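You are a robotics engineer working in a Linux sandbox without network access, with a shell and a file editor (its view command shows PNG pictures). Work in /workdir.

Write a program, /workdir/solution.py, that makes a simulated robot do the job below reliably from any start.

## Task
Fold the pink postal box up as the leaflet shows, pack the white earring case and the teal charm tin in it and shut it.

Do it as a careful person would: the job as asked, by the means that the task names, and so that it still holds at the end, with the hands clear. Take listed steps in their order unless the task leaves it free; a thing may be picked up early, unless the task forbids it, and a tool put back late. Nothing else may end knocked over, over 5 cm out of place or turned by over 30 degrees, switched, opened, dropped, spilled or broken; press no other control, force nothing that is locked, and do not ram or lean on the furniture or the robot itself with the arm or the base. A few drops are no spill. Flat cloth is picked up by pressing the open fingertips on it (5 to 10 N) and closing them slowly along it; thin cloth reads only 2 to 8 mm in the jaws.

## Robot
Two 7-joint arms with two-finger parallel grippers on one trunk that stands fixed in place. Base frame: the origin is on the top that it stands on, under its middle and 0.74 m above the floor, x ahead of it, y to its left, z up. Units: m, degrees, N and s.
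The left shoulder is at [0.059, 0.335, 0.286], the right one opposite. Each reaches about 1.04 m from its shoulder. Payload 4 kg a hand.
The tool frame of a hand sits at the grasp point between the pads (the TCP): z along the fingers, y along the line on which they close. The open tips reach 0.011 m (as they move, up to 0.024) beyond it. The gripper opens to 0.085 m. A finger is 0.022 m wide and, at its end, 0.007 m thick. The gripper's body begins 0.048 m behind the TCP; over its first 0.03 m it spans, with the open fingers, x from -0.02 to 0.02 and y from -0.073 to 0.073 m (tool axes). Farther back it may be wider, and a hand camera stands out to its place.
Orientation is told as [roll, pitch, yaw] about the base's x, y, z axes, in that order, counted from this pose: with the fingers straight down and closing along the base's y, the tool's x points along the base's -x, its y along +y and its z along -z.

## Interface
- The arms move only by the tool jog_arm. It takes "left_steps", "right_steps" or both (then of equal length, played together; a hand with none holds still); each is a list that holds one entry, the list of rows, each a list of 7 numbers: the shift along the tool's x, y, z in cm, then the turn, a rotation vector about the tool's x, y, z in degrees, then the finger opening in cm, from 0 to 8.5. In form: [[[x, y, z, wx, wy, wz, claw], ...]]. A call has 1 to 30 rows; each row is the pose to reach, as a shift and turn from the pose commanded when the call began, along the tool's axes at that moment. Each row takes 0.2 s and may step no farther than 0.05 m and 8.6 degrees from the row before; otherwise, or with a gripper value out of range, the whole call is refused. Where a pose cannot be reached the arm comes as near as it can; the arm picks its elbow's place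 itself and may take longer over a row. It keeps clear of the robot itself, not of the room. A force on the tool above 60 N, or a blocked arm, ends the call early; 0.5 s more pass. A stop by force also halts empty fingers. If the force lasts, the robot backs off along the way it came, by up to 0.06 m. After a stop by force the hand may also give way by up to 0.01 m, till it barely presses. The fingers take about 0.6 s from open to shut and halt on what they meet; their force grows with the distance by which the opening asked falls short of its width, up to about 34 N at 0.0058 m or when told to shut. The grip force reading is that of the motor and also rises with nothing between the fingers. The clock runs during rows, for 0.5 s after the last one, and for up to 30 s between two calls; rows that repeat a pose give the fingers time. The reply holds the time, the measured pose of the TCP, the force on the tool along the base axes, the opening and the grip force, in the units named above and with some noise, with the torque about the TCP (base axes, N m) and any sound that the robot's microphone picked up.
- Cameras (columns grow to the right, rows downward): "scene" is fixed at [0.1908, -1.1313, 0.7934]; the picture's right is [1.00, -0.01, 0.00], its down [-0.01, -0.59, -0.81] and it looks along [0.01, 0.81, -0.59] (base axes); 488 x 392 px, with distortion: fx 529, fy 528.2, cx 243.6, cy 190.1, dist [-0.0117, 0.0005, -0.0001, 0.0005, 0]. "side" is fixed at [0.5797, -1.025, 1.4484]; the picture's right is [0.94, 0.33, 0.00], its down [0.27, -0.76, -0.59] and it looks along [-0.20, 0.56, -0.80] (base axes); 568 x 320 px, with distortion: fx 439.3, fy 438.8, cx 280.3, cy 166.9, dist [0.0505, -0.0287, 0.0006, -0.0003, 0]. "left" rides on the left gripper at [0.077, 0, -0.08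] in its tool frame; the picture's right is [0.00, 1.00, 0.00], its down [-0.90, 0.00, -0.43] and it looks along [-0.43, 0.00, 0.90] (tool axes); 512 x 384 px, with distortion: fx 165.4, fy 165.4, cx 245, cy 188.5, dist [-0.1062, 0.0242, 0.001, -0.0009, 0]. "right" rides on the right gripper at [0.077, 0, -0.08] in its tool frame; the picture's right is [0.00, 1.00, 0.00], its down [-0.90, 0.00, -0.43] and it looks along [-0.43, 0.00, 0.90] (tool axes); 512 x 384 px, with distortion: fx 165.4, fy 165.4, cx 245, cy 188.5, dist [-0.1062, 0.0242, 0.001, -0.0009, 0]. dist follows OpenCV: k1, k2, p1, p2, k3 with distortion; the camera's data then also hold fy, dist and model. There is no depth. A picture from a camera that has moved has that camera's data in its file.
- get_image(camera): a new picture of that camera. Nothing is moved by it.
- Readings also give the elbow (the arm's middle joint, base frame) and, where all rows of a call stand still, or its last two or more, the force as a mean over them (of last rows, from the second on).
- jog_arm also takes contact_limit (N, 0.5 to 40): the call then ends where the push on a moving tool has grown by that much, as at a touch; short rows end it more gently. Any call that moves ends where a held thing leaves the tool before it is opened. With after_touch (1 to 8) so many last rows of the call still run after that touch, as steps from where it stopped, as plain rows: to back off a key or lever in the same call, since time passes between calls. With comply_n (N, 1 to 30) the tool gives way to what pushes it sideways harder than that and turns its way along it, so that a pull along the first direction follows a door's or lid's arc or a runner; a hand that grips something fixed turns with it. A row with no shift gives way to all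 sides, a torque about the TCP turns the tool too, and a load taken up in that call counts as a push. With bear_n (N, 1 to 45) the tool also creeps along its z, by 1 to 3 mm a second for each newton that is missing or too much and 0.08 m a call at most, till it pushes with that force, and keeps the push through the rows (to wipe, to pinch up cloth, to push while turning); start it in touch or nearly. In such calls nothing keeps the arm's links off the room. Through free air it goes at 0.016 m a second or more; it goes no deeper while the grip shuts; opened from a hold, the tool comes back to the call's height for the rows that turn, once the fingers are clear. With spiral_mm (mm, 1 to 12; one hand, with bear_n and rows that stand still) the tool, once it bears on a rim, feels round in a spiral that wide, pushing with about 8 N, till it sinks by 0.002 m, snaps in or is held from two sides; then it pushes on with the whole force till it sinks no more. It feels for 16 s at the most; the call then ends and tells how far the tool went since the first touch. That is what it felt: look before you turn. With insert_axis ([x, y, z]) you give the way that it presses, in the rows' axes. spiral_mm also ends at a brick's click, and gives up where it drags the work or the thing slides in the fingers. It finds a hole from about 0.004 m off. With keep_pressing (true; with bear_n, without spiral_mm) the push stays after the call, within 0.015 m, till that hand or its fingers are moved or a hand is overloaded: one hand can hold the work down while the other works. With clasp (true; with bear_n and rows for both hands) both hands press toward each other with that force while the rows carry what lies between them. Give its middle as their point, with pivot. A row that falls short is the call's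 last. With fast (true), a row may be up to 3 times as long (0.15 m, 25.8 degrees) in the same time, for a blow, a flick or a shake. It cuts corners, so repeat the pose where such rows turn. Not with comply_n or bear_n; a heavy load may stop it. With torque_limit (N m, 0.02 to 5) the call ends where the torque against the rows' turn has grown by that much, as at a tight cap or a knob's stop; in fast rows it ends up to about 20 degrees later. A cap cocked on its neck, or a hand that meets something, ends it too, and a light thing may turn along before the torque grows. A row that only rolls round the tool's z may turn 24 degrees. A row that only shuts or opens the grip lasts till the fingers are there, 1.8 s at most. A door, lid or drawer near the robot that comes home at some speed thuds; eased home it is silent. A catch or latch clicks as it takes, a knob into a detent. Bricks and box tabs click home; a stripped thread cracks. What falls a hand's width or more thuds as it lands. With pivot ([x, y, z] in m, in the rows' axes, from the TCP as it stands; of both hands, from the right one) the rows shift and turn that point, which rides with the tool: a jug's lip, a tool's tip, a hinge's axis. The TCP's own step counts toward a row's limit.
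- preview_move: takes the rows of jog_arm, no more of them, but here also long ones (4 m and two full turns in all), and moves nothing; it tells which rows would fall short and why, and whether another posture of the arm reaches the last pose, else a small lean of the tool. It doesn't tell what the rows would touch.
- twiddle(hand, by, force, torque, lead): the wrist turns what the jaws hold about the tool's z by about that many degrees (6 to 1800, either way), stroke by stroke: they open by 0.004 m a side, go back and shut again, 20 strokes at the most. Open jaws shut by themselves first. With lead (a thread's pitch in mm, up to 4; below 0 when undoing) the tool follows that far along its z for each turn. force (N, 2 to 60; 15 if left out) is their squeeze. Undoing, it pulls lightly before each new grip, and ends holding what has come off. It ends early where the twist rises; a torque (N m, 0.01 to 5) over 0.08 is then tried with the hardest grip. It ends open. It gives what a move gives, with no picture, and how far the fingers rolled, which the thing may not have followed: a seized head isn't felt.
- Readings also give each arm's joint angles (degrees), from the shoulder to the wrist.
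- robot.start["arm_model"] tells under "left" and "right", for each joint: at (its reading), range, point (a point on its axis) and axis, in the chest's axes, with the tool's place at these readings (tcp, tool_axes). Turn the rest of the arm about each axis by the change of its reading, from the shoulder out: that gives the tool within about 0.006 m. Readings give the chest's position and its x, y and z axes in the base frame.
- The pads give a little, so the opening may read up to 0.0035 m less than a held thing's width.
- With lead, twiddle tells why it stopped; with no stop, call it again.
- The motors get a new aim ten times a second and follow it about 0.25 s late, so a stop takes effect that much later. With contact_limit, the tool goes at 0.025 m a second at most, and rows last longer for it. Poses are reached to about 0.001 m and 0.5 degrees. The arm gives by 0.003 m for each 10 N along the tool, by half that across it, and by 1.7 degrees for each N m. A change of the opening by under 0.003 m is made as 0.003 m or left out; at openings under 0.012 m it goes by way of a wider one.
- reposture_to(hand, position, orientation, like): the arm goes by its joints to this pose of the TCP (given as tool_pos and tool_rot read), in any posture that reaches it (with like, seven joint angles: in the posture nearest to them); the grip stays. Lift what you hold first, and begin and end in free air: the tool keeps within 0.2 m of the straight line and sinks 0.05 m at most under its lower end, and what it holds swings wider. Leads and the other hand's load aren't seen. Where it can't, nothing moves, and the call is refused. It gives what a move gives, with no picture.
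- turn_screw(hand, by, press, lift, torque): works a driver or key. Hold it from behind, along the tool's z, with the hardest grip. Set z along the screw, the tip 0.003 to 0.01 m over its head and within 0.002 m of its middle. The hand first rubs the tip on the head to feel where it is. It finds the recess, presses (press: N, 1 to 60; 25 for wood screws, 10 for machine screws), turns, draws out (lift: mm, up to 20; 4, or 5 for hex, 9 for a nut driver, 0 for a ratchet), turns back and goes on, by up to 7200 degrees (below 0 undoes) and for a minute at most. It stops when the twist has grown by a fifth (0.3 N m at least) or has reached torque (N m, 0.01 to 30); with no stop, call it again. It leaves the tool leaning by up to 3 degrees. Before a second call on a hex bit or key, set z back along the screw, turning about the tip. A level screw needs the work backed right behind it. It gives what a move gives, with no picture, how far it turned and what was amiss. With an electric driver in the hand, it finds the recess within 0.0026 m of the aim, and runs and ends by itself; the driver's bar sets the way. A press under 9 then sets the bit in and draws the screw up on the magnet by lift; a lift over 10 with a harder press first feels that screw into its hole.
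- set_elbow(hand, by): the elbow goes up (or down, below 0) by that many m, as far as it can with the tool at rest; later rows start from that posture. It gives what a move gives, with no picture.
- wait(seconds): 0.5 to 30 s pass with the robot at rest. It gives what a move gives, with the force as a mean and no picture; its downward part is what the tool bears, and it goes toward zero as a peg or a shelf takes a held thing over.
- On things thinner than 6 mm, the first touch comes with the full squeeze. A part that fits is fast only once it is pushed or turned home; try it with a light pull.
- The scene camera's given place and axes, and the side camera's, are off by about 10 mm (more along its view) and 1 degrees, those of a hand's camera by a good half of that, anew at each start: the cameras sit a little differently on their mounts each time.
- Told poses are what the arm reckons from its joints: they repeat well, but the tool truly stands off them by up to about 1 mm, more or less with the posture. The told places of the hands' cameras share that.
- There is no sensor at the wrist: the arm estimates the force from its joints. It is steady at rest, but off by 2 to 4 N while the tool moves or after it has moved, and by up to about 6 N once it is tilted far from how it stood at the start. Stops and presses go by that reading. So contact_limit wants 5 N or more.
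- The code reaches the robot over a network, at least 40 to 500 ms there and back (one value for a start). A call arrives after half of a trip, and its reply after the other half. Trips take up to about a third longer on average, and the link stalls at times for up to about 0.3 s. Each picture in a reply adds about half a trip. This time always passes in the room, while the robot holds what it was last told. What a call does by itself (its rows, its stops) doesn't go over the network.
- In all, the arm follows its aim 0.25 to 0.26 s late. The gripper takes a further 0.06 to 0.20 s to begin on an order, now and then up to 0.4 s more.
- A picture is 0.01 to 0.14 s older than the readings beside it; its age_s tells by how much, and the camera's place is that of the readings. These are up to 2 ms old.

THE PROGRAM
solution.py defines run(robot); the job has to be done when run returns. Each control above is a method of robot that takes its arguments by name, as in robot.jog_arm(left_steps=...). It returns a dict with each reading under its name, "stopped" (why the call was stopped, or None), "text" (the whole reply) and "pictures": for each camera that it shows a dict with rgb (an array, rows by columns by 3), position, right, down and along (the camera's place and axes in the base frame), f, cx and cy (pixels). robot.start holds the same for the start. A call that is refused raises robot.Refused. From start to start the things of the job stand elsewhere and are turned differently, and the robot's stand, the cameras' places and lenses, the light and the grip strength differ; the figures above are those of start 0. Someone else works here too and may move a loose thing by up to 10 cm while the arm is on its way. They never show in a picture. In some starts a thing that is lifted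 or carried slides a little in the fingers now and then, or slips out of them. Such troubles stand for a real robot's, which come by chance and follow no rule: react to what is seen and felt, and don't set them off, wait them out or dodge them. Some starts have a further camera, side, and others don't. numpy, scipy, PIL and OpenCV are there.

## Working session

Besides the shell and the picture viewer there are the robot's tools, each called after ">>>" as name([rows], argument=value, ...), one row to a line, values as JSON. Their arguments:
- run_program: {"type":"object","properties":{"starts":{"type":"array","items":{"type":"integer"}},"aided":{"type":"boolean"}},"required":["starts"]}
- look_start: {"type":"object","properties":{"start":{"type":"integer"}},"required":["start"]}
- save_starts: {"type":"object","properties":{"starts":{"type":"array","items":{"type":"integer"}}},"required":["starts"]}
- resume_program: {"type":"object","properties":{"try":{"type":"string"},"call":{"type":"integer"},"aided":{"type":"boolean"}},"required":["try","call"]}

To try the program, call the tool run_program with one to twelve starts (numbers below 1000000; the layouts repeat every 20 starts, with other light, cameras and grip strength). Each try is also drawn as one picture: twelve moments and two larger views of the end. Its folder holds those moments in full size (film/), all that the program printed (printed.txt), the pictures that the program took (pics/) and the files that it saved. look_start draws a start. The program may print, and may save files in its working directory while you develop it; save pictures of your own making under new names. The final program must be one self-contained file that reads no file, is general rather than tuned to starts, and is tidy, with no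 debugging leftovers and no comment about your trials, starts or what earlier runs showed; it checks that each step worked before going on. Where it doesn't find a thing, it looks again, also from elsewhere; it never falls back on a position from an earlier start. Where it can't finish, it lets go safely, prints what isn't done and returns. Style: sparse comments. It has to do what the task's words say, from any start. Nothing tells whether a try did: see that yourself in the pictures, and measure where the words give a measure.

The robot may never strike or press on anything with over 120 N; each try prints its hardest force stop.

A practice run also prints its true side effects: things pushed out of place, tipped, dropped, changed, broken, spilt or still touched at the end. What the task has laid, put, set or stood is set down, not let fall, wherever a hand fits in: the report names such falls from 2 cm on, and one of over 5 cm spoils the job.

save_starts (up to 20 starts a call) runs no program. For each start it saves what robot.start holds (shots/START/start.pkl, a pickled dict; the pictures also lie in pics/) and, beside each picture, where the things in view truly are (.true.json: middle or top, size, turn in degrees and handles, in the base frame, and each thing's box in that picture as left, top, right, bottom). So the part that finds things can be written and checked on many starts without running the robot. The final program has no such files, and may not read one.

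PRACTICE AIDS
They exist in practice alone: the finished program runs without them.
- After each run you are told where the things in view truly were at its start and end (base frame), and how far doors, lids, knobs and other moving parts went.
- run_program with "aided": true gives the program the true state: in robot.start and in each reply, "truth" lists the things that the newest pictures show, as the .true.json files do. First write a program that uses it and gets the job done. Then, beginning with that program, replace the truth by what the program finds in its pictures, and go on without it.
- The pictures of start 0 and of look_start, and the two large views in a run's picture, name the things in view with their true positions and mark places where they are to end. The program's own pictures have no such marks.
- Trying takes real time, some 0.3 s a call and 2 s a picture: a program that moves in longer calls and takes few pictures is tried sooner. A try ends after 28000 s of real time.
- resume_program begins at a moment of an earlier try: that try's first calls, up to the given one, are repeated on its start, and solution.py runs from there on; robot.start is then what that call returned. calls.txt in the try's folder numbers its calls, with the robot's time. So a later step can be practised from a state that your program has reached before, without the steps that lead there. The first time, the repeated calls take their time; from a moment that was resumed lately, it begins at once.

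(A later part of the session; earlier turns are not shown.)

```bash
cd /workdir && cat dev/b_eyes.py
```

```text
CARD = 3.0
HALF_WIDTH, HALF_DEPTH, WALL, EAR_HINGE = 81.5, 66.5, 51.1, 63.3
LID_HINGE, FLAP_HINGE, WING_HINGE, FLAP = 117.6, 240.6, 76.5, 41.5
INNER_HINGE, FRONT_END = 124.4, 172.0
TRAY_FLOOR = 8.0
SPOT = ("x", "y", "yaw")

Part = namedtuple("Part", "parent out outline")
Thing = namedtuple("Thing", "name colour outline height period plain_sides")


def mirrored(half):
    return half + [(-x, y) for x, y in reversed(half)]


def blank_parts():
    """Each outline is the cut edge, from one end of the part's hinge to the other."""
    parts = {
        "floor": (None, Y, mirrored([(HALF_WIDTH, HALF_DEPTH), (HALF_WIDTH, -HALF_DEPTH)])),
        "front": ("floor", -Y, mirrored([(81, -HALF_DEPTH), (81, -LID_HINGE)])),
        "top": ("front", -Y, mirrored([(79, -LID_HINGE), (79, -INNER_HINGE)])),
        "inner": ("top", -Y, mirrored([(79, -INNER_HINGE), (76, -FRONT_END), (62, -FRONT_END), (59, -175.6),
                                       (29, -175.6), (26, -FRONT_END)])),
        "back": ("floor", Y, mirrored([(81, HALF_DEPTH), (81, LID_HINGE)])),
        "lid": ("back", Y, mirrored([(WING_HINGE, LID_HINGE), (WING_HINGE, FLAP_HINGE)])),
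        "flap": ("lid", Y, mirrored([(71.5, FLAP_HINGE), (61, FLAP_HINGE + FLAP)])),
    }
    side = [(HALF_WIDTH, EAR_HINGE), (132.6, EAR_HINGE), (132.6, -EAR_HINGE), (HALF_WIDTH, -EAR_HINGE)]
    ear = [(84, EAR_HINGE), (84, 122), (122, 122), (130.6, 101), (130.6, EAR_HINGE)]
    wing = [(WING_HINGE, 122), (90, 129), (104, 144), (118.3, 171), (118.3, 217.5), (WING_HINGE, 233.5)]
    for k in (1, -1):
        parts["side", k] = ("floor", k * X, np.multiply(side, (k, 1)))
        parts["wing", k] = ("lid", k * X, np.multiply(wing, (k, 1)))
        for end in (1, -1):
            parts["ear", k, end] = (("side", k), end * Y, np.multiply(ear, (k, end)))
    return {name: Part(parent, out, at_height(outline, CARD / 2)) for name, (parent, out, outline) in parts.items()}


def at_height(points, z):
    return np.c_[points, np.full(len(points), z)]


def along_edges(corners):
    """Points along a closed outline, with the direction along it and out of it at each."""
    hand = np.sign(np.cross(corners, np.roll(corners, -1, 0))[:, 2].sum())
    rows = []
    for a, b in zip(corners, np.roll(corners, -1, 0)):
        n = round(norm(b - a) / 5)
        rows += [(a + (b - a) * i / n, unit(b - a), hand * np.cross(unit(b - a), Z)) for i in range(n)]
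    return np.array(rows).transpose(1, 0, 2)


PARTS = blank_parts()
EDGES = {name: along_edges(part.outline) for name, part in PARTS.items()}
TRAY = Thing("tray", "grey", np.array(mirrored([(55, 100), (55, -100)])), 12.0, 180, True)
CASE = Thing("earring case", "white", np.array(mirrored([(26, 26), (26, -26)])), 18.0, 90, False)
TIN = Thing("charm tin", "teal", np.array([(27 * cos(a), 27 * sin(a)) for a in range(0, 360, 10)]), 17.0, 10, True)


def place_of(state):
    return Place(*(state[key] for key in SPOT))


def part_frames(box):
    """Rotation and shift that take each part from the flat blank to where it is."""
    place, frames = place_of(box), {}
    for name, part in PARTS.items():
        R, shift = frames.get(part.parent, (place.R, place.origin))
        fold = rot(np.cross(part.out, Z), box[name] if part.parent else -box["tipped"] * box["back"])
        frames[name] = R @ fold, shift + R @ (part.outline[0] - fold @ part.outline[0])
    return frames


def box_faces(box, views):
    """For each view, the edges of the card's faces that are turned to it."""
    faces = [[] for _ in views]
    for name, (R, shift) in part_frames(box).items():
        edges = EDGES[name] @ R.T
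        edges[0] += shift
        for view, seen in zip(views, faces):
            seen.append(edges.copy())
            seen[-1][0] += R[:, 2] * np.sign((view.position - edges[0, 0]) @ R[:, 2]) * CARD / 2
    return faces


def thing_faces(thing, state, views):
    place = place_of(state)
    edges = along_edges(at_height(thing.outline, state["z"] + thing.height)) @ place.R.T
    edges[0] += place.origin
    faces = [[edges.copy()] for _ in views]
    for view, (seen,) in zip(views, faces):
        seen[0, :, 2] -= thing.height * thing.plain_sides * (((view.position - edges[0]) * edges[2]).sum(1) > 0)
    return faces


def ramp(value, low, high):
    return np.clip((value - low) / (high - low), 0, 1).astype(np.float32)


class View:
    """A hand camera's picture, taken with the fingers shut."""

    def __init__(self, picture, pose, mount):
        self.mount = mount
        self.position = 1000 * np.array(picture["position"])
        self.axes = np.array([picture[key] for key in ("right", "down", "along")])
        self.focus = np.array([picture["f"], picture.get("fy", picture["f"])])
        self.centre = np.array([picture["cx"], picture["cy"]])
        self.distortion = picture.get("dist", np.zeros(5))
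        rgb = cv2.GaussianBlur(picture["rgb"].astype(np.float32), (0, 0), 0.6)
        self.shape = rgb.shape[:2]
        gripper = [(18, y, z) for y, z in mirrored([(18, 30), (20, -8), (45, -18), (90, -50), (130, -85)])]
        self.clear = 1 - self.filled([along_edges(np.array(gripper))[0] @ pose.R.T + pose.p])
        r, g, b = rgb.transpose(2, 0, 1)
        level = rgb.mean(2) + 20
        pink, warm, light = (r - g + 0.6 * (b - g)) / level, (r - b) / level, rgb.min(2)
        wood = (self.clear > 0) & (warm > 0.25) & (pink < 0.6 * warm)
        if wood.sum() < 500:
            wood = self.clear > 0
        wood_pink, wood_warm, wood_light = (np.median(layer[wood]) for layer in (pink, warm, light))
        self.colours = {
            "pink": ramp(pink - wood_pink, 0, 0.32),
            "teal": ramp((g - r) / level, 0, 0.5),
            "grey": ramp(wood_warm - warm, 0.05, 0.45) * ramp(pink - wood_pink, 0.3, 0.15),
            "white": ramp(light / wood_light, 1.0, 2.2),
        }

    def project(self, points):
        q = (points - self.position) @ self.axes.T - self.mount[:3]
        q = q + np.cross(np.radians(self.mount[3:]), q)
        p = np.clip(q[..., :2] / np.maximum(q[..., 2:], 5), -3, 3)
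        k1, k2, p1, p2, k3 = self.distortion
        r2 = (p * p).sum(-1, keepdims=True)
        p = p * (1 + r2 * (k1 + r2 * (k2 + r2 * k3)) + 2 * (p @ [p2, p1])[..., None]) + r2 * [p2, p1]
        return p * self.focus + self.centre

    def filled(self, outlines):
        mask = np.zeros(self.shape, np.uint8)
        for outline in outlines:
            cv2.fillPoly(mask, [np.round(self.project(outline) * 8).astype(np.int32)], 1, shift=3)
        return mask

    @staticmethod
    def sample(layer, pixels):
        return cv2.remap(layer, pixels.astype(np.float32), None, cv2.INTER_LINEAR)

    def across(self, edges, offsets):
        """Pixels on short lines that cross the edges outward."""
        at, ahead, out = self.project(np.array([edges[0], edges[0] + edges[1], edges[0] + edges[2]]))
        normal = (ahead - at)[:, ::-1] * [1, -1]
        normal *= np.sign(((out - at) * normal).sum(1))[:, None] / (np.linalg.norm(normal, axis=1)[:, None] + 1e-9)
        return at[:, None] + normal[:, None] * np.array(offsets)[:, None], at, normal

    def match(self, faces, colour, reach):
        """Finds the outline of the faces within `reach` pixels; also tells how many points were looked for."""
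        edges, offsets = np.concatenate(faces, 1), np.arange(-reach - 2, reach + 2.1, 0.5)
        lines, at, normal = self.across(edges, offsets)
        covered = self.filled([face[0] for face in faces])
        wanted = self.sample(self.clear, lines).all(1) & ~self.sample(covered, (at + 3 * normal)[:, None]).any(1)
        profile = self.sample(self.colours[colour], lines)
        drop = profile[:, :-6] - profile[:, 6:]
        best = 1 + np.argmax((drop * (1 - 0.4 * (offsets[3:-3] / reach) ** 2))[:, 1:-1], 1)
        before, peak, after = (drop[np.arange(len(best)), best + i] for i in (-1, 0, 1))
        offset = offsets[best + 3] + np.clip((after - before) / (4 * np.maximum(2 * peak - before - after, 1e-3)), -0.3, 0.3)
        ok = wanted & (peak > 0.3)
        return ok, normal[ok], ((at * normal).sum(1) + offset)[ok], wanted.sum()


def fit(views, faces_of, colour, state, spreads, mounts=(), reaches=(8, 4, 2, 2)):
    """Moves the keys of `spreads` (and the camera mounts) till the outline lies on the pictures' edges.

    Returns the share of the outline that does."""
    slots = [(state, key, state[key], spread) for key, spread in spreads.items()]
    slots += [(mount, i, 0.0, spread) for mount in mounts for i, spread in enumerate((5, 5, 10, 0.5, 0.5, 0.5))]

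    def misses(values):
        for (store, key, start, spread), value in zip(slots, values):
            store[key] = start + spread * value
        parts = [(view.project(np.concatenate(faces, 1)[0, ok]) * normal).sum(1) - found
                 for view, faces, (ok, normal, found, _) in zip(views, faces_of(state, views), matches)]
        return np.concatenate(parts)

    values, unit_steps = np.zeros(len(slots)), np.eye(len(slots))
    for reach in reaches:
        matches = [view.match(faces, colour, reach) for view, faces in zip(views, faces_of(state, views))]
        miss = misses(values)
        slope = np.array([(misses(values + 0.01 * step) - miss) / 0.01 for step in unit_steps]).T
        change = np.zeros(len(slots))
        for _ in range(8):
            weighted = slope.T / (1 + ((miss + slope @ change) / (0.3 * reach)) ** 2)
            change = -np.linalg.solve(weighted @ slope + unit_steps, weighted @ miss + values)
        values = values + change
        miss = misses(values)
    return (abs(miss) < 1.5).sum() / max(sum(match[3] for match in matches), 20)


class Eyes:
    def __init__(self, arms):
        self.arms = arms
        self.mounts = {h: np.zeros(6) for h in HANDS}
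        self.box = dict.fromkeys([*SPOT, "tipped", *PARTS], 0.0)
        self.locked = set()
        self.things = {}
        self.views = []

    def take(self, hands=HANDS):
        self.arms.wait(0.5)
        self.views = [View(self.arms.robot.get_image(camera=h)["pictures"][h], self.arms.pose(h), self.mounts[h])
                      for h in hands]
        return self.views

    def overlap(self, box):
        both = either = 0
        for view, faces in zip(self.views, box_faces(box, self.views)):
            model, seen = view.filled([face[0] for face in faces]), view.colours["pink"] > 0.6
            both += np.count_nonzero(model & seen & view.clear)
            either += np.count_nonzero((model | seen) & view.clear)
        return both / max(either, 1)

    def climb(self, box, steps):
        best = self.overlap(box)
        for step in steps:
            for _ in range(8):
                before = best
                for key, by in (("x", step), ("x", -step), ("y", step), ("y", -step), ("yaw", step / 3), ("yaw", -step / 3)):
                    other = {**box, key: box[key] + by}
                    score = self.overlap(other)
                    if score > best:
                        best, box = score, other
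                if best == before:
                    break
        return box

    def search(self):
        """Looks for the box over the whole table, as folded as it was last seen."""
        cells = [(x, y) for x in range(80, 481, 80) for y in range(-280, 281, 80)]
        guesses = [{**self.box, "x": x, "y": y, "yaw": yaw} for x, y in cells for yaw in range(0, 360, 45)]
        guesses = [self.box] + sorted(guesses, key=self.overlap)[-6:]
        self.box.update(self.climb(max((self.climb(box, (30, 12)) for box in guesses), key=self.overlap), (5,)))

    def cut_edge(self, box, name):
        """How plainly the pictures show the part's cut edge where `box` has it."""
        total = 0.0
        for view, faces in zip(self.views, box_faces(box, self.views)):
            cut = (EDGES[name][0] - PARTS[name].outline[0]) @ PARTS[name].out > 10
            lines = view.across(faces[list(PARTS).index(name)][:, cut], (-2.0, 1.2))[0]
            inside, outside = view.sample(view.colours["pink"], lines).T
            total += ((inside - outside) * view.sample(view.clear, lines).all(1)).mean()
        return total / len(self.views)

    def sweep(self, name):
        def score(angle):
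            box = {**self.box, name: angle}
            return self.cut_edge(box, name) + 8 * self.overlap(box)

        self.box[name] = max(range(0, 112, 2), key=score)

    def follow(self, changed=(), guesses=({},), calibrate=False):
        """Brings the model of the box up to date; tells whether it agrees with the pictures."""
        known = dict(self.box)
        mounts = self.mounts.values() if calibrate else ()
        for lost in (False, True):
            if lost:
                self.search()
            self.box.update(max(guesses, key=lambda guess: self.overlap({**self.box, **guess})))
            for reaches in ((10, 6, 3), (4, 2, 2)):
                for name in changed:
                    self.sweep(name)
                loose = {name: 5.0 for name in PARTS if name not in self.locked and self.box[name] > 3}
                spreads = dict(loose, x=30.0, y=30.0, yaw=10.0)
                agreement = fit(self.views, box_faces, "pink", self.box, spreads, mounts, reaches)
            if agreement > 0.62:
                return True
            self.box.update(known)
            for mount in mounts:
                mount[:] = 0
        return False

    def from_above(self, colour, z):
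        """The colour over the table at height z, in 2 mm cells, and where each cell is."""
        cells = np.stack(np.meshgrid(np.arange(0, 680, 2.0), np.arange(-440, 500, 2.0), [z]), -1)[:, :, 0]
        total = seen = 0
        for view in self.views:
            pixels = view.project(cells)
            clear = view.sample(view.clear, pixels) * ((view.position[2] - z) / np.linalg.norm(cells - view.position, axis=2)) ** 3
            total, seen = total + view.sample(view.colours[colour], pixels) * clear, seen + clear
        return (total / (seen + 1e-6)).astype(np.float32), cells

    def ground(self, place):
        """Height of what a small thing at this place lies on."""
        on_tray = (abs(self.things[TRAY.name].local(place.origin)[:2]) < TRAY.outline.max(0)).all()
        return TRAY_FLOOR if on_tray else CARD / 2

    def find(self, thing):
        """Notes where the thing lies; tells whether it is seen."""
        z = thing.height + (thing is not TRAY) * TRAY_FLOOR * 0.6
        layer, cells = self.from_above(thing.colour, z)
        if thing is CASE:
            layer *= self.from_above("grey", z)[0]
        half = int(np.linalg.norm(thing.outline, axis=1).max() / 2) + 10
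        guesses = []
        for yaw in range(0, thing.period, 10):
            inside = np.zeros((2 * half + 1,) * 2, np.float32)
            cv2.fillPoly(inside, [np.round(thing.outline @ rot(Z, yaw)[:2, :2].T / 2 + half).astype(np.int32)], 1)
            around = cv2.dilate(inside, cv2.getStructuringElement(cv2.MORPH_ELLIPSE, (15, 15))) - inside
            score = cv2.filter2D(layer, -1, inside / inside.sum() - around / around.sum())
            guesses.append((score.max(), Place(*cells.reshape(-1, 3)[score.argmax(), :2], yaw)))
        guess = max(guesses)[1]
        state = dict(guess._asdict(), z=0.0 if thing is TRAY else self.ground(guess))
        spreads = dict(x=20.0, y=20.0, yaw=10.0)
        seen = fit(self.views, partial(thing_faces, thing), thing.colour, state, spreads, reaches=(5, 3, 2)) > 0.55
        if seen:
            self.things[thing.name] = place_of(state)
        return seen

    def obstacles(self, thing):
        """Points on the box and on the other thing to pack."""
        other = TIN if thing is CASE else CASE
        place = self.things[other.name]
        rim = along_edges(at_height(other.outline, self.ground(place) + other.height))[0]
        edges = [EDGES[name][0] @ R.T + shift for name, (R, shift) in part_frames(self.box).items()]
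        return np.concatenate(edges + [place.world(rim)])
```

```bash
cd /workdir && sed -n 1,290p dev/c_job.py
```

```text
CLEAR, HIGH = 75.0, 185.0
TRAY_ASIDE = Place(290, 240, 90)
TURNING = Place(250, -100, 90)
FRONT_OUT = Place(275, 0, 90)
HALF_TURNED = Place(260, 20, 180)
LID_OUT = Place(197, 0, -90)
TIPPING = Place(200, -40, -135)
CLOSING = Place(250, -100, -103)
SLOTS = {CASE.name: 33, TIN.name: -33}
LATCHED = {"front": 90, "top": 82, "inner": 98, ("side", 1): 89, ("side", -1): 89, ("ear", 1, -1): 90, ("ear", -1, -1): 90}
RESTS = ({"tipped": 0}, {"tipped": 1})


def lid_at(back, lid, flap):
    return {"back": back, "lid": lid, "flap": flap, ("wing", 1): 85, ("wing", -1): 85}


class Panel(namedtuple("Panel", "box hinge out length camera")):
    """A panel that is folded up by the pad of the finger on its outer side."""

    def finger(self, angle, under, squeeze, lean, w, forward=0.0):
        """The pad reaches `under` past the free edge and is aimed `squeeze` toward the hinge."""
        along, outer = self.out * cos(angle) + Z * sin(angle), self.out * sin(angle) - Z * cos(angle)
        pad = self.out * sin(lean) + Z * cos(lean) if angle < 90 - lean else along
        tip = np.r_[self.hinge, CARD / 2] + along * (self.length - squeeze) + outer * CARD / 2 - pad * under
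        tip[2] = max(tip[2], 14 * sin(lean) - 2.9)
        leans = self.out[:2] * lean + forward * np.array([cos(self.camera), sin(self.camera)])
        return self.box.hand(tip, self.camera, leans, w, self.out)


class Job:
    def __init__(self, robot):
        self.arms = Arms(robot)
        self.eyes = Eyes(self.arms)
        self.attempt = 0
        self.box_home = self.tray_home = None

    @property
    def box(self):
        return place_of(self.eyes.box)

    @property
    def tray(self):
        tray, midway = self.eyes.things[TRAY.name], (self.tray_home.yaw + TRAY_ASIDE.yaw) / 2
        return tray._replace(yaw=midway + wrap(tray.yaw - midway, TRAY.period))

    def outward(self, h):
        return SIDE[h] * int(np.sign(self.box.R[1, 0]))

    def repeat(self, action, look, done, tries=4):
        """Acts and looks till the step is done."""
        for attempt in range(tries + 1):
            self.attempt = attempt
            if done():
                return
            if attempt == tries:
                raise Failed(f"it did not work in {tries} attempts")
            try:
                action()
            except Stopped as stop:
                print(f"Interrupted: {stop}")
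                self.arms.let_go()
            look()

    # Looking

    def overhead(self, x, y, camera=None):
        """Takes pictures with both cameras facing each other, or both on the `camera` side of their hands."""
        arms = self.arms

        def pose(h):
            facing, outward = (-90 * SIDE[h], 15 * SIDE[h]) if camera is None else (camera, 0)
            return arms.leaned(h, BASE.hand([x, y + 110 * SIDE[h] + outward, HIGH], facing, (4, outward)))

        arms.rise(HANDS, HIGH - 15, spread=True)
        arms.unwind()
        arms.fly({h: pose(h) for h in HANDS})
        return self.eyes.take()

    def survey(self):
        """Finds the flat blank and calibrates the hand cameras on it."""
        for x, y in ((280, 0), (300, -80), (360, 30)):
            views = self.overhead(x + 20, y, 0)
            self.eyes.search()
            for aside, camera in ((20, -85), (0, None), (-20, 85)):
                views += self.overhead(x, y + aside, camera)
            self.eyes.views = views
            if self.eyes.follow(calibrate=True):
                return
        raise Failed("the blank was not found")

    def seek(self, name, first, seen):
        for spot in (first, (310, 0, 0), (380, 110, 35), (330, -90, -35), (260, 130, -60)):
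            with suppress(Stopped):
                self.overhead(*spot)
                if seen():
                    return
        raise Failed(f"the {name} was not found")

    def look(self, *changed, guesses=({},)):
        spot = max(self.box.x, 270), np.clip(self.box.y, -110, 40)
        self.seek("box", spot, lambda: self.eyes.follow(changed, guesses))

    def find(self, thing, expected):
        spot = np.clip(expected.x, 265, 450), np.clip(expected.y, -110, 130), 0
        self.seek(thing.name, spot, lambda: self.eyes.find(thing))

    # Moving the tray and the box

    def approach(self, goals, height=CLEAR):
        """Brings hands over their goals, and a hand without one out of the way."""
        aside = {h: BASE.hand([375, 260 * SIDE[h] - 45, HIGH], 0) for h in HANDS if h not in goals}
        over = {h: shifted(pose, Z * (height - tip_of(pose)[2])) for h, pose in goals.items()}
        self.arms.fly({**aside, **over}, slack=30)

    def tray_way(self, goal):
        start, delay = self.tray, 0.4 * (goal == TRAY_ASIDE)
        return [Place(*(start + np.subtract(goal, start) * [f, f, np.clip(1.4 * f - delay, 0, 1)]))
                for f in np.linspace(0, 1, 15)]

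    def slide_tray(self, goal):
        arms, h, way = self.arms, "left", self.tray_way(goal)

        def grip(place, y, z=TRAY_FLOOR + 0.7, w=0):
            return place.hand([-52.5, y, z], -90, w=w)

        y = max(np.roll((0, -35, 35, -70, 70), self.attempt // 2),
                key=lambda y: min(256, *(arms.posture(h, grip(place, y))[0] for place in way)))
        self.approach({h: grip(way[0], y, w=20)}, 55)
        arms.move({h: grip(way[0], y, w=20)}, contact_limit=15)
        arms.move({h: [grip(way[0], y)] * 3})
        arms.check_grip(h, 6, "tray's rim")
        arms.move({h: [grip(place, y) for place in way]}, step=15, turn=6, carrying=True)
        arms.move({h: [grip(goal, y, w=20)] * 3 + [grip(goal, y, CLEAR, 20)]})

    def move_tray(self, goal):
        self.repeat(lambda: self.slide_tray(goal), lambda: self.find(TRAY, goal),
                    lambda: self.tray.near(goal, 15, 8, TRAY.period), 6)

    def drag(self, points, goal, top):
        """Slides the box under fingertips that press on it."""
        arms, box = self.arms, self.box
        change = np.subtract(goal, box)
        change[2] = wrap(change[2])

        def press(h, f, z):
            place = Place(*(box + 1.15 * f * change))
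            return BASE.hand(place.world([*points[h][:2], top + z]), (f - 0.5) * change[2], (10, 0))

        self.approach({h: press(h, 0, 0) for h in points})
        arms.move({h: press(h, 0, 6) for h in points}, contact_limit=15)
        arms.move({h: press(h, 0, -2) for h in points}, step=4)
        arms.move({h: [press(h, f, -2) for f in np.linspace(0, 1, 10)] for h in points}, step=12)
        self.eyes.box.update(zip(SPOT, box + 0.85 * change))
        arms.rise(points, CLEAR)

    def is_flat(self):
        return max(self.eyes.box[part] for part in PARTS) < 15

    def drag_blank(self):
        box = self.box
        turn = wrap(FRONT_OUT.yaw - box.yaw)
        if abs(turn) < 4 or not self.is_flat():
            self.drag({"left": (0, 0)}, FRONT_OUT._replace(yaw=box.yaw), CARD)
        elif box.x < TURNING.x - 15 or box.y < TURNING.y - 15:
            self.drag({"left": (0, 0)}, Place(TURNING.x + 10, max(box.y, TURNING.y + 10), box.yaw), CARD)
        else:
            across = box.R.T @ rot(Z, -turn / 2) @ Y
            self.drag({h: 95 * SIDE[h] * across for h in HANDS}, FRONT_OUT, CARD)

    def bring_blank(self, slack=2):
        self.repeat(self.drag_blank, self.look,
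                    lambda: self.box.near(FRONT_OUT, 10 * slack, 4 * slack if self.is_flat() else 30), 10)

    def carry(self, *stops):
        """Takes the box by its front wall through (place, tilt about the back edge, dwell) stops."""
        arms, box, h = self.arms, self.eyes.box, "right"

        def grip(at, z=24, w=0):
            place = Place(*at[:3])
            pose, R = place.hand([0, -EAR_HINGE, z], 180, w=w), rot(place.R[:, 0], -at[3])
            hinge = place.world([0, HALF_DEPTH, CARD / 2])
            return Pose(hinge + R @ (pose.p - hinge), R @ pose.R, w)

        at = np.array([*self.box, box["tipped"] * box["back"]])
        above = grip(at, CLEAR, 36)
        self.approach({h: above}, tip_of(above)[2] + box["back"] / 2)
        arms.move({h: [above, grip(at, w=36)]}, contact_limit=15)
        arms.move({h: [grip(at)] * 3})
        arms.check_grip(h, 9.5, "front wall")
        for place, tilt, dwell in stops:
            change = np.array([*place, tilt]) - at
            change[2] = wrap(change[2] - 45) + 45
            steps = np.linspace(0, 1, 2 + int(norm(change[2:]) / 6.5))
            arms.move({h: [grip(at + f * change) for f in steps]}, step=15, carrying=True)
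            at = at + change
            box.update(zip(SPOT, at))
            if dwell:
                arms.wait(dwell)
        arms.move({h: [grip(at, w=36)] * 3 + [grip(at, CLEAR, 36)]}, step=20)

    def bring_box(self, place, tipped=0):
        """Stands the box at the place, on its floor or tipped back onto its lid."""
        def carry():
            turning = abs(wrap(place.yaw - self.box.yaw)) > 120
            self.carry((self.box, 0, 0), *[(HALF_TURNED, 0, 0)] * int(turning), (place, 0, 0),
                       (place, tipped * (self.eyes.box["back"] + 3), 0))

        self.repeat(carry, lambda: self.look(guesses=RESTS),
                    lambda: self.box.near(place, 15, 7) and self.eyes.box["tipped"] == tipped)

    # Folding

    def holder(self, h, x, y, camera, lean=12):
        k = self.outward(h)
        return self.box.hand([k * x, y, CARD + 1], camera, (k * lean, 0))

    def begin(self, worker, start, hold, press, height=CLEAR):
        """Brings the worker to `start` while the other hand presses the card down with `press` newtons."""
        arms, goals = self.arms, {OTHER[worker]: hold, worker: start}
        self.approach(goals, height)
        arms.move({h: shifted(pose, Z * 8) for h, pose in goals.items()}, contact_limit=15)
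        arms.move({OTHER[worker]: shifted(hold, -Z * press / 3), worker: start}, step=4)

    def fold_up(self, h, part, panel, hold, top, squeeze=9, dwell=5):
        """Lifts the edge by friction till it stays off the table, then bends it over from underneath."""
        arms, at = self.arms, panel.finger
        low = max(15, self.eyes.box[part] - 15)
        if low > 15:
            self.begin(h, at(low, 12, -4, 15, 40, 3), hold, 25, panel.length + 25)
        else:
            squeeze += (0, 2, -1.5, 4, 1)[self.attempt]
            self.begin(h, at(0, 2, -8, 6, 60), hold, 25)
            lift = [at(a, 1 if a else 2, squeeze * (1 - a / 200), 6, 60) for a in (*range(0, 71, 10), 60, 50)]
            arms.move({h: lift}, step=panel.length / 9)
            arms.move({h: [at(40, 3, -7, 10, 60), at(20, 6, -7, 15, 45, 3), at(low, 12, -4, 15, 40, 3)]})
        arms.move({h: [at(a, 12, 2.5 * (a < 60), 14 + a / 16, 30, 7) for a in np.linspace(low + 10, top, 13)]})
        arms.wait(dwell)
        arms.move({h: [at(a, 6, 0, 20, 40, 7) for a in np.linspace(top - 15, top - 70, 5)]})
        if top < 130:
            arms.move({h: at(top - 70, 6, -12, 20, 40, 7)})
        arms.rise(HANDS, panel.length + 25)

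    def fold_side(self, h):
        k = self.outward(h)
        panel = Panel(self.box, (k * HALF_WIDTH, -25), k * X, WALL, -90)
        self.fold_up(h, ("side", k), panel, self.holder(OTHER[h], 25, 30, -90), 145)

    def fold_front(self):
        panel = Panel(self.box, (-10, -HALF_DEPTH), -Y, FRONT_END - HALF_DEPTH, 180)
        self.fold_up("right", "front", panel, self.holder("left", 28, 50, 180, 15), 97, 7, 3)

    def fold_wing(self, h):
        k = self.outward(h)
        panel = Panel(self.box, (k * WING_HINGE, 188), k * X, FLAP, 90)
        self.fold_up(h, ("wing", k), panel, self.holder(OTHER[h], 40, 143, 90, 16), 147)

    def fold_flap(self):
        # Creased only lightly: its spring against the front wall keeps the lid shut.
        panel = Panel(self.box, (10, FLAP_HINGE), Y, FLAP, 0)
        self.fold_up("right", "flap", panel, self.holder("left", 30, 143, 180, 20), 120, dwell=1)

    def fold_ear(self, h, end):
        arms, k = self.arms, self.outward(h)
        up, inward = np.array([k * cos(86), 0, sin(86)]), np.array([-k * sin(86), 0, cos(86)])
        corner = np.array([k * HALF_WIDTH, end * EAR_HINGE, CARD / 2])

        def at(angle, gap=0.0, radius=36.0, height=14.0):
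            along, outer = end * Y * cos(angle) + inward * sin(angle), end * Y * sin(angle) - inward * cos(angle)
            gap += CARD / 2 + 11 * abs(sin(angle)) + 13 * abs(cos(angle))
            return self.box.hand(corner + up * height + along * radius + outer * gap, 90 * end, (k * 4, end * 4))

        self.begin(h, at(0, 14), self.holder(OTHER[h], 25, 45 if end < 0 else -25, 90 * end), 18)
        arms.move({h: [at(a) for a in range(3, 154, 15)]})
        arms.wait(4)
        way = [at(a) for a in range(135, 44, -15)]
        if end < 0:
            # The side is still loose and sags: stand it up again.
            way += [at(0, 15)] + [at(0, gap, -20, 30) for gap in (15, -5, -5, 8)]
        arms.move({h: way}, step=25)
        arms.rise(HANDS, CLEAR)

    def fold(self, part, least, ready, action, *arguments):
        def look():
            self.look(part, guesses=RESTS)
            ready()

        ready()
```

```bash
cd /workdir && sed -n 290,505p dev/c_job.py
```

```text
        ready()
        self.repeat(lambda: action(*arguments), look, lambda: self.eyes.box[part] > least - 2 * self.attempt, 5)

    def roll_front(self):
        """Rolls the inner wall over the ears, squeezes it upright and presses its tabs into the slots."""
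        arms, box, h, x = self.arms, self.box, "right", -10

        def roll(angle, lean, wall=88):
            top = np.array([x, -HALF_DEPTH - WALL * cos(wall), CARD / 2 + WALL * sin(wall)])
            gap = np.interp(angle, (-30, 30, 90), (14, 6, 2))
            tip = top + rot(X, -0.45 * angle) @ [0, 0, 6.8] + rot(X, -angle) @ [0, -gap, 32]
            w = (tip[1] + 70) / cos(lean)
            return box.hand(tip, 180, (0, -lean), w if w > 18 else 0, Y)

        first = roll(-62, 34, 28)
        self.begin(h, shifted(first, -30 * box.R[:, 1]), self.holder("left", 28, 50, 180, 15), 25, 115)
        arms.move({h: [first, roll(-40, 38, 48), roll(-15, 42, 68), roll(5, 42, 82), roll(25, 42)]}, step=10)
        arms.move({h: [roll(*at) for at in zip(range(45, 151, 15), (42, 40, 37, 34, 30, 24, 17, 9))]}, step=6)
        arms.move({h: [box.hand([x, y, z], 180, w=34, finger=Y) for y, z in ((-37, 10), (-36, 4.5))]}, step=4)
        for y, w in ((-54, 26), (-56, 20), (-58, 12), (-60, 0), (-63, 0)):
            arms.move({h: [box.hand([x, y, 5], 180, w=w)] * 2})
        for y in (-64, -66, -62, -67):
            if arms.opening(h) > 10.5:
                arms.move({h: [box.hand([x, y, 5], 180)] * 6})
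        squeezed = 7 < arms.opening(h) < 16
        arms.move({h: [box.hand([x, -EAR_HINGE, z], 180, w=30 if squeezed else 70) for z in (7, 7, 7, 70)]}, step=20)
        if squeezed:
            arms.move({h: [box.hand([0, -EAR_HINGE, 62], 180)] * 3})
            arms.move({h: box.hand([0, -EAR_HINGE, 49], 180)}, step=4)
        arms.rise(HANDS, CLEAR)

    def raise_back(self):
        self.carry((self.box, 0, 0), (TIPPING, 0, 0), (TIPPING, 90, 5), (TIPPING, 0, 0), (LID_OUT, 0, 0), (LID_OUT, 45, 0))

    # Packing and shutting

    def put_in(self, thing):
        arms, eyes, box, h = self.arms, self.eyes, self.box, "left"
        item, width = eyes.things[thing.name], np.ptp(thing.outline[:, 0])
        slot = Place(*box.world([SLOTS[thing.name], 2, 0])[:2], box.yaw)
        obstacles, wide = eyes.obstacles(thing), width + 16

        def grip(place, z, camera, lean, w=width - 8):
            leans = lean * cos(camera), lean * sin(camera)
            return BASE.hand([place.x, place.y, z + 7], camera, leans, width)._replace(w=w)

        def merit(choice):
            low, high = (grip(item, z, *choice, wide) for z in (eyes.ground(item), CLEAR))
            room = min(8, clearance(low, obstacles), clearance(high, obstacles))
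            return 20 * arms.reaches(h, low) + room - abs(wrap(choice[0])) / 90 - abs(choice[1] - 16) / 15

        cameras = item.yaw + np.arange(0, 360, thing.period)
        camera, lean = max(((camera, lean) for camera in cameras for lean in (-20, 0, 16, 26)), key=merit)
        self.approach({h: grip(item, 0, camera, lean, wide)}, 85)
        eyes.take([h])
        if not eyes.find(thing) or not eyes.things[thing.name].near(item, 10, 8, thing.period):
            raise Stopped(f"the {thing.name} is no longer where it was")
        item = eyes.things[thing.name]
        arms.move({h: grip(item, 50, camera, lean, wide)}, step=20)
        arms.move({h: grip(item, eyes.ground(item), camera, lean, wide)}, contact_limit=12)
        arms.move({h: [grip(item, eyes.ground(item), camera, lean)] * 3})
        arms.check_grip(h, width, thing.name)
        arms.move({h: grip(item, 66, camera, lean)}, step=20, carrying=True)
        arms.fly({h: grip(slot, 66, slot.yaw, lean)})
        arms.check_grip(h, width, thing.name)
        arms.move({h: grip(slot, CARD - 1, slot.yaw, lean)}, carrying=True, contact_limit=12)
        arms.move({h: [grip(slot, CARD - 1, slot.yaw, lean, width + 8)] * 2})
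        arms.rise([h], 95)

    def is_packed(self, thing):
        x, y, _ = self.box.local(self.eyes.things[thing.name].origin)
        return abs(x - SLOTS[thing.name]) < 11 and abs(y) < 16

    def push_lid(self):
        """One hand pushes the lid over; the other holds the rim, then stops the box, then tucks the flap in."""
        arms, box, h, helper = self.arms, self.box, "right", "left"

        def push(wall, lid, radius, gap=0.0, lean=44):
            angle, lean = wall + lid, lean - lid / 3.5
            gap += CARD / 2 + 11 * abs(sin(angle + lean))
            hinge = np.array([20, HALF_DEPTH + WALL * cos(wall), CARD / 2 + WALL * sin(wall)])
            return box.hand(hinge + rot(X, angle) @ [0, radius, -gap], 90, (lid / 6, lean))

        def rim(x, y, z, lean=27):
            return box.hand([x, y, z], 90, (lean / 4 - 13, -lean))

        wall = min(self.eyes.box["back"], 42) - 4
        self.approach({h: push(wall, 0, 190, 40, 30), helper: rim(-10, -66, 55)}, HIGH - 10)
        arms.fly({h: push(wall, 0, 190, 40, 30), helper: rim(-10, -66, 85)})
        arms.fly({h: push(wall, 0, 45, 30), helper: rim(-10, -66, 63)})
        arms.move({helper: rim(-10, -66, 48)}, step=4)
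        arms.move({h: [push(wall, 15, 30 + wall / 4) for wall in (30, 40, 50, 60, 75, 90)]
                   + [push(90, 35, 56), push(90, 48, 60)]}, step=10)
        arms.move({helper: [rim(-10, -66, 60), rim(15, -85, 56), rim(15, -82, 42), rim(15, -78, 42)]}, step=10)
        arms.move({h: push(90, 63, 64)}, step=6)
        arms.move({helper: [rim(-10, -100, 50), rim(-40, -105, 55, 8), rim(-40, -100, 76, 8)]}, step=20)
        arms.move({helper: [rim(-40, *at) for at in ((-88, 72, 8), (-78, 62, 8), (-66, 59, 12), (-58, 58, 18),
                                                     (-58, 54, 18))]}, step=5)
        arms.move({h: [push(90, lid, 43 + lid / 3) for lid in (70, 77)]}, step=4, contact_limit=25)
        arms.move({helper: [rim(-40, -61, 61, 18), rim(-40, -105, 76, 18)]}, step=10)
        arms.move({h: [push(90, 84, 71), push(90, 90, 74, -5)]}, step=3, contact_limit=25)
        arms.wait(5)
        arms.rise(HANDS, CLEAR)

    def look_at_lid(self):
        ajar = [lid_at(back, lid, 62) for back in (40, 52, 65, 90) for lid in (0, 15, 30, 45, 60, 75)]
        self.look(guesses=[lid_at(90, 92, 88), *ajar])

    # The steps of the job

    def lay_out(self):
        self.arms.fly({h: BASE.hand([400, 190 * SIDE[h], 250], 0) for h in HANDS})
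        self.survey()
        self.find(TRAY, FRONT_OUT._replace(x=330, y=100))
        tray = self.eyes.things[TRAY.name]
        facing = heading(self.arms.shoulder["left"] - tray.origin) % 360
        self.box_home, self.tray_home = self.box, tray._replace(yaw=facing + wrap(tray.yaw - facing, TRAY.period))
        self.move_tray(TRAY_ASIDE)
        self.bring_blank(slack=1)
        self.survey()

    def fold_sides(self):
        for h in HANDS:
            self.fold(("side", self.outward(h)), 79, self.bring_blank, self.fold_side, h)
        for h in HANDS:
            self.fold(("ear", self.outward(h), -1), 74, self.bring_blank, self.fold_ear, h, -1)

    def lock_front(self):
        def look():
            if self.arms.clicks > clicks:
                self.eyes.box.update(LATCHED)
                self.eyes.locked.update(LATCHED)
                self.look()
            else:
                self.look("front", guesses=[dict(front=front, top=a, inner=a) for front in (45, 65, 88) for a in (4, 30, 55, 88)])

        self.fold("front", 32, self.bring_blank, self.fold_front)
        clicks = self.arms.clicks
        self.repeat(self.roll_front, look, lambda: self.eyes.locked)

    def fold_back(self):
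        box, ready = self.eyes.box, partial(self.bring_box, LID_OUT)
        ready()
        for h in HANDS:
            self.fold(("ear", self.outward(h), 1), 76, ready, self.fold_ear, h, 1)
        guesses = [dict(rest, back=back) for rest in RESTS for back in (0, 20, 42, 55)]
        self.repeat(self.raise_back, lambda: self.look("back", guesses=guesses), lambda: box["back"] > 34)

    def fold_lid(self):
        ready = partial(self.bring_box, LID_OUT, tipped=1)
        ready()
        for h in HANDS:
            self.fold(("wing", self.outward(h)), 80, ready, self.fold_wing, h)
        self.fold("flap", 52, ready, self.fold_flap)

    def pack(self):
        def look():
            self.look(guesses=RESTS)
            for thing in (CASE, TIN):
                if not (self.eyes.find(thing) and self.is_packed(thing)):
                    self.find(thing, self.eyes.things.get(thing.name, self.tray))

        def put_next_in():
            if self.box.near(CLOSING, 40, 20):
                self.put_in(TIN if self.is_packed(CASE) else CASE)
            else:
                self.bring_box(CLOSING)

        self.bring_box(CLOSING)
        look()
        self.repeat(put_next_in, look, lambda: self.is_packed(CASE) and self.is_packed(TIN), 10)

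    def shut(self):
        def push_lid():
            if not self.box.near(CLOSING, 30, 14):
                self.bring_box(CLOSING)
            self.push_lid()

        self.repeat(push_lid, self.look_at_lid, lambda: self.eyes.box["back"] + self.eyes.box["lid"] > 174)

    def return_tray(self):
        rim = along_edges(at_height(TRAY.outline, 0))[0]

        def gap(box):
            swept = box.local(np.concatenate([place.world(rim) for place in self.tray_way(self.tray_home)]))
            return np.linalg.norm(np.maximum(abs(swept[:, :2]) - (HALF_WIDTH, HALF_DEPTH), 0), axis=1).min()

        def make_room():
            way = [Place(x, y, self.box.yaw) for x, y, _ in np.linspace(self.box, self.box_home, 12)]
            self.drag({"left": (0, 0)}, max(way, key=lambda box: min(gap(box), 40)), WALL + 1)

        self.find(TRAY, self.tray)
        self.repeat(make_room, self.look_at_lid, lambda: gap(self.box) > 20 or self.box.near(self.box_home, 15))
        self.move_tray(self.tray_home)
        self.look_at_lid()
        self.shut()


def run(robot):
    job = Job(robot)
    steps = [("lay the blank out", job.lay_out),
             ("fold the sides and the front ears", job.fold_sides),
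             ("fold and lock the front wall", job.lock_front),
             ("fold the back ears and the back wall", job.fold_back),
             ("fold the lid's wings and flap", job.fold_lid),
             ("pack the case and the tin", job.pack),
             ("shut the lid", job.shut),
             ("put the tray back and check the lid", job.return_tray)]
    for k, (_, step) in enumerate(steps):
        try:
            step()
        except (Failed, Stopped) as trouble:
            job.arms.let_go()
            print(f"Gave up, as {trouble}. Not done: {'; '.join(name for name, _ in steps[k:])}.")
            return
    print("The box is folded, packed and shut.")
```

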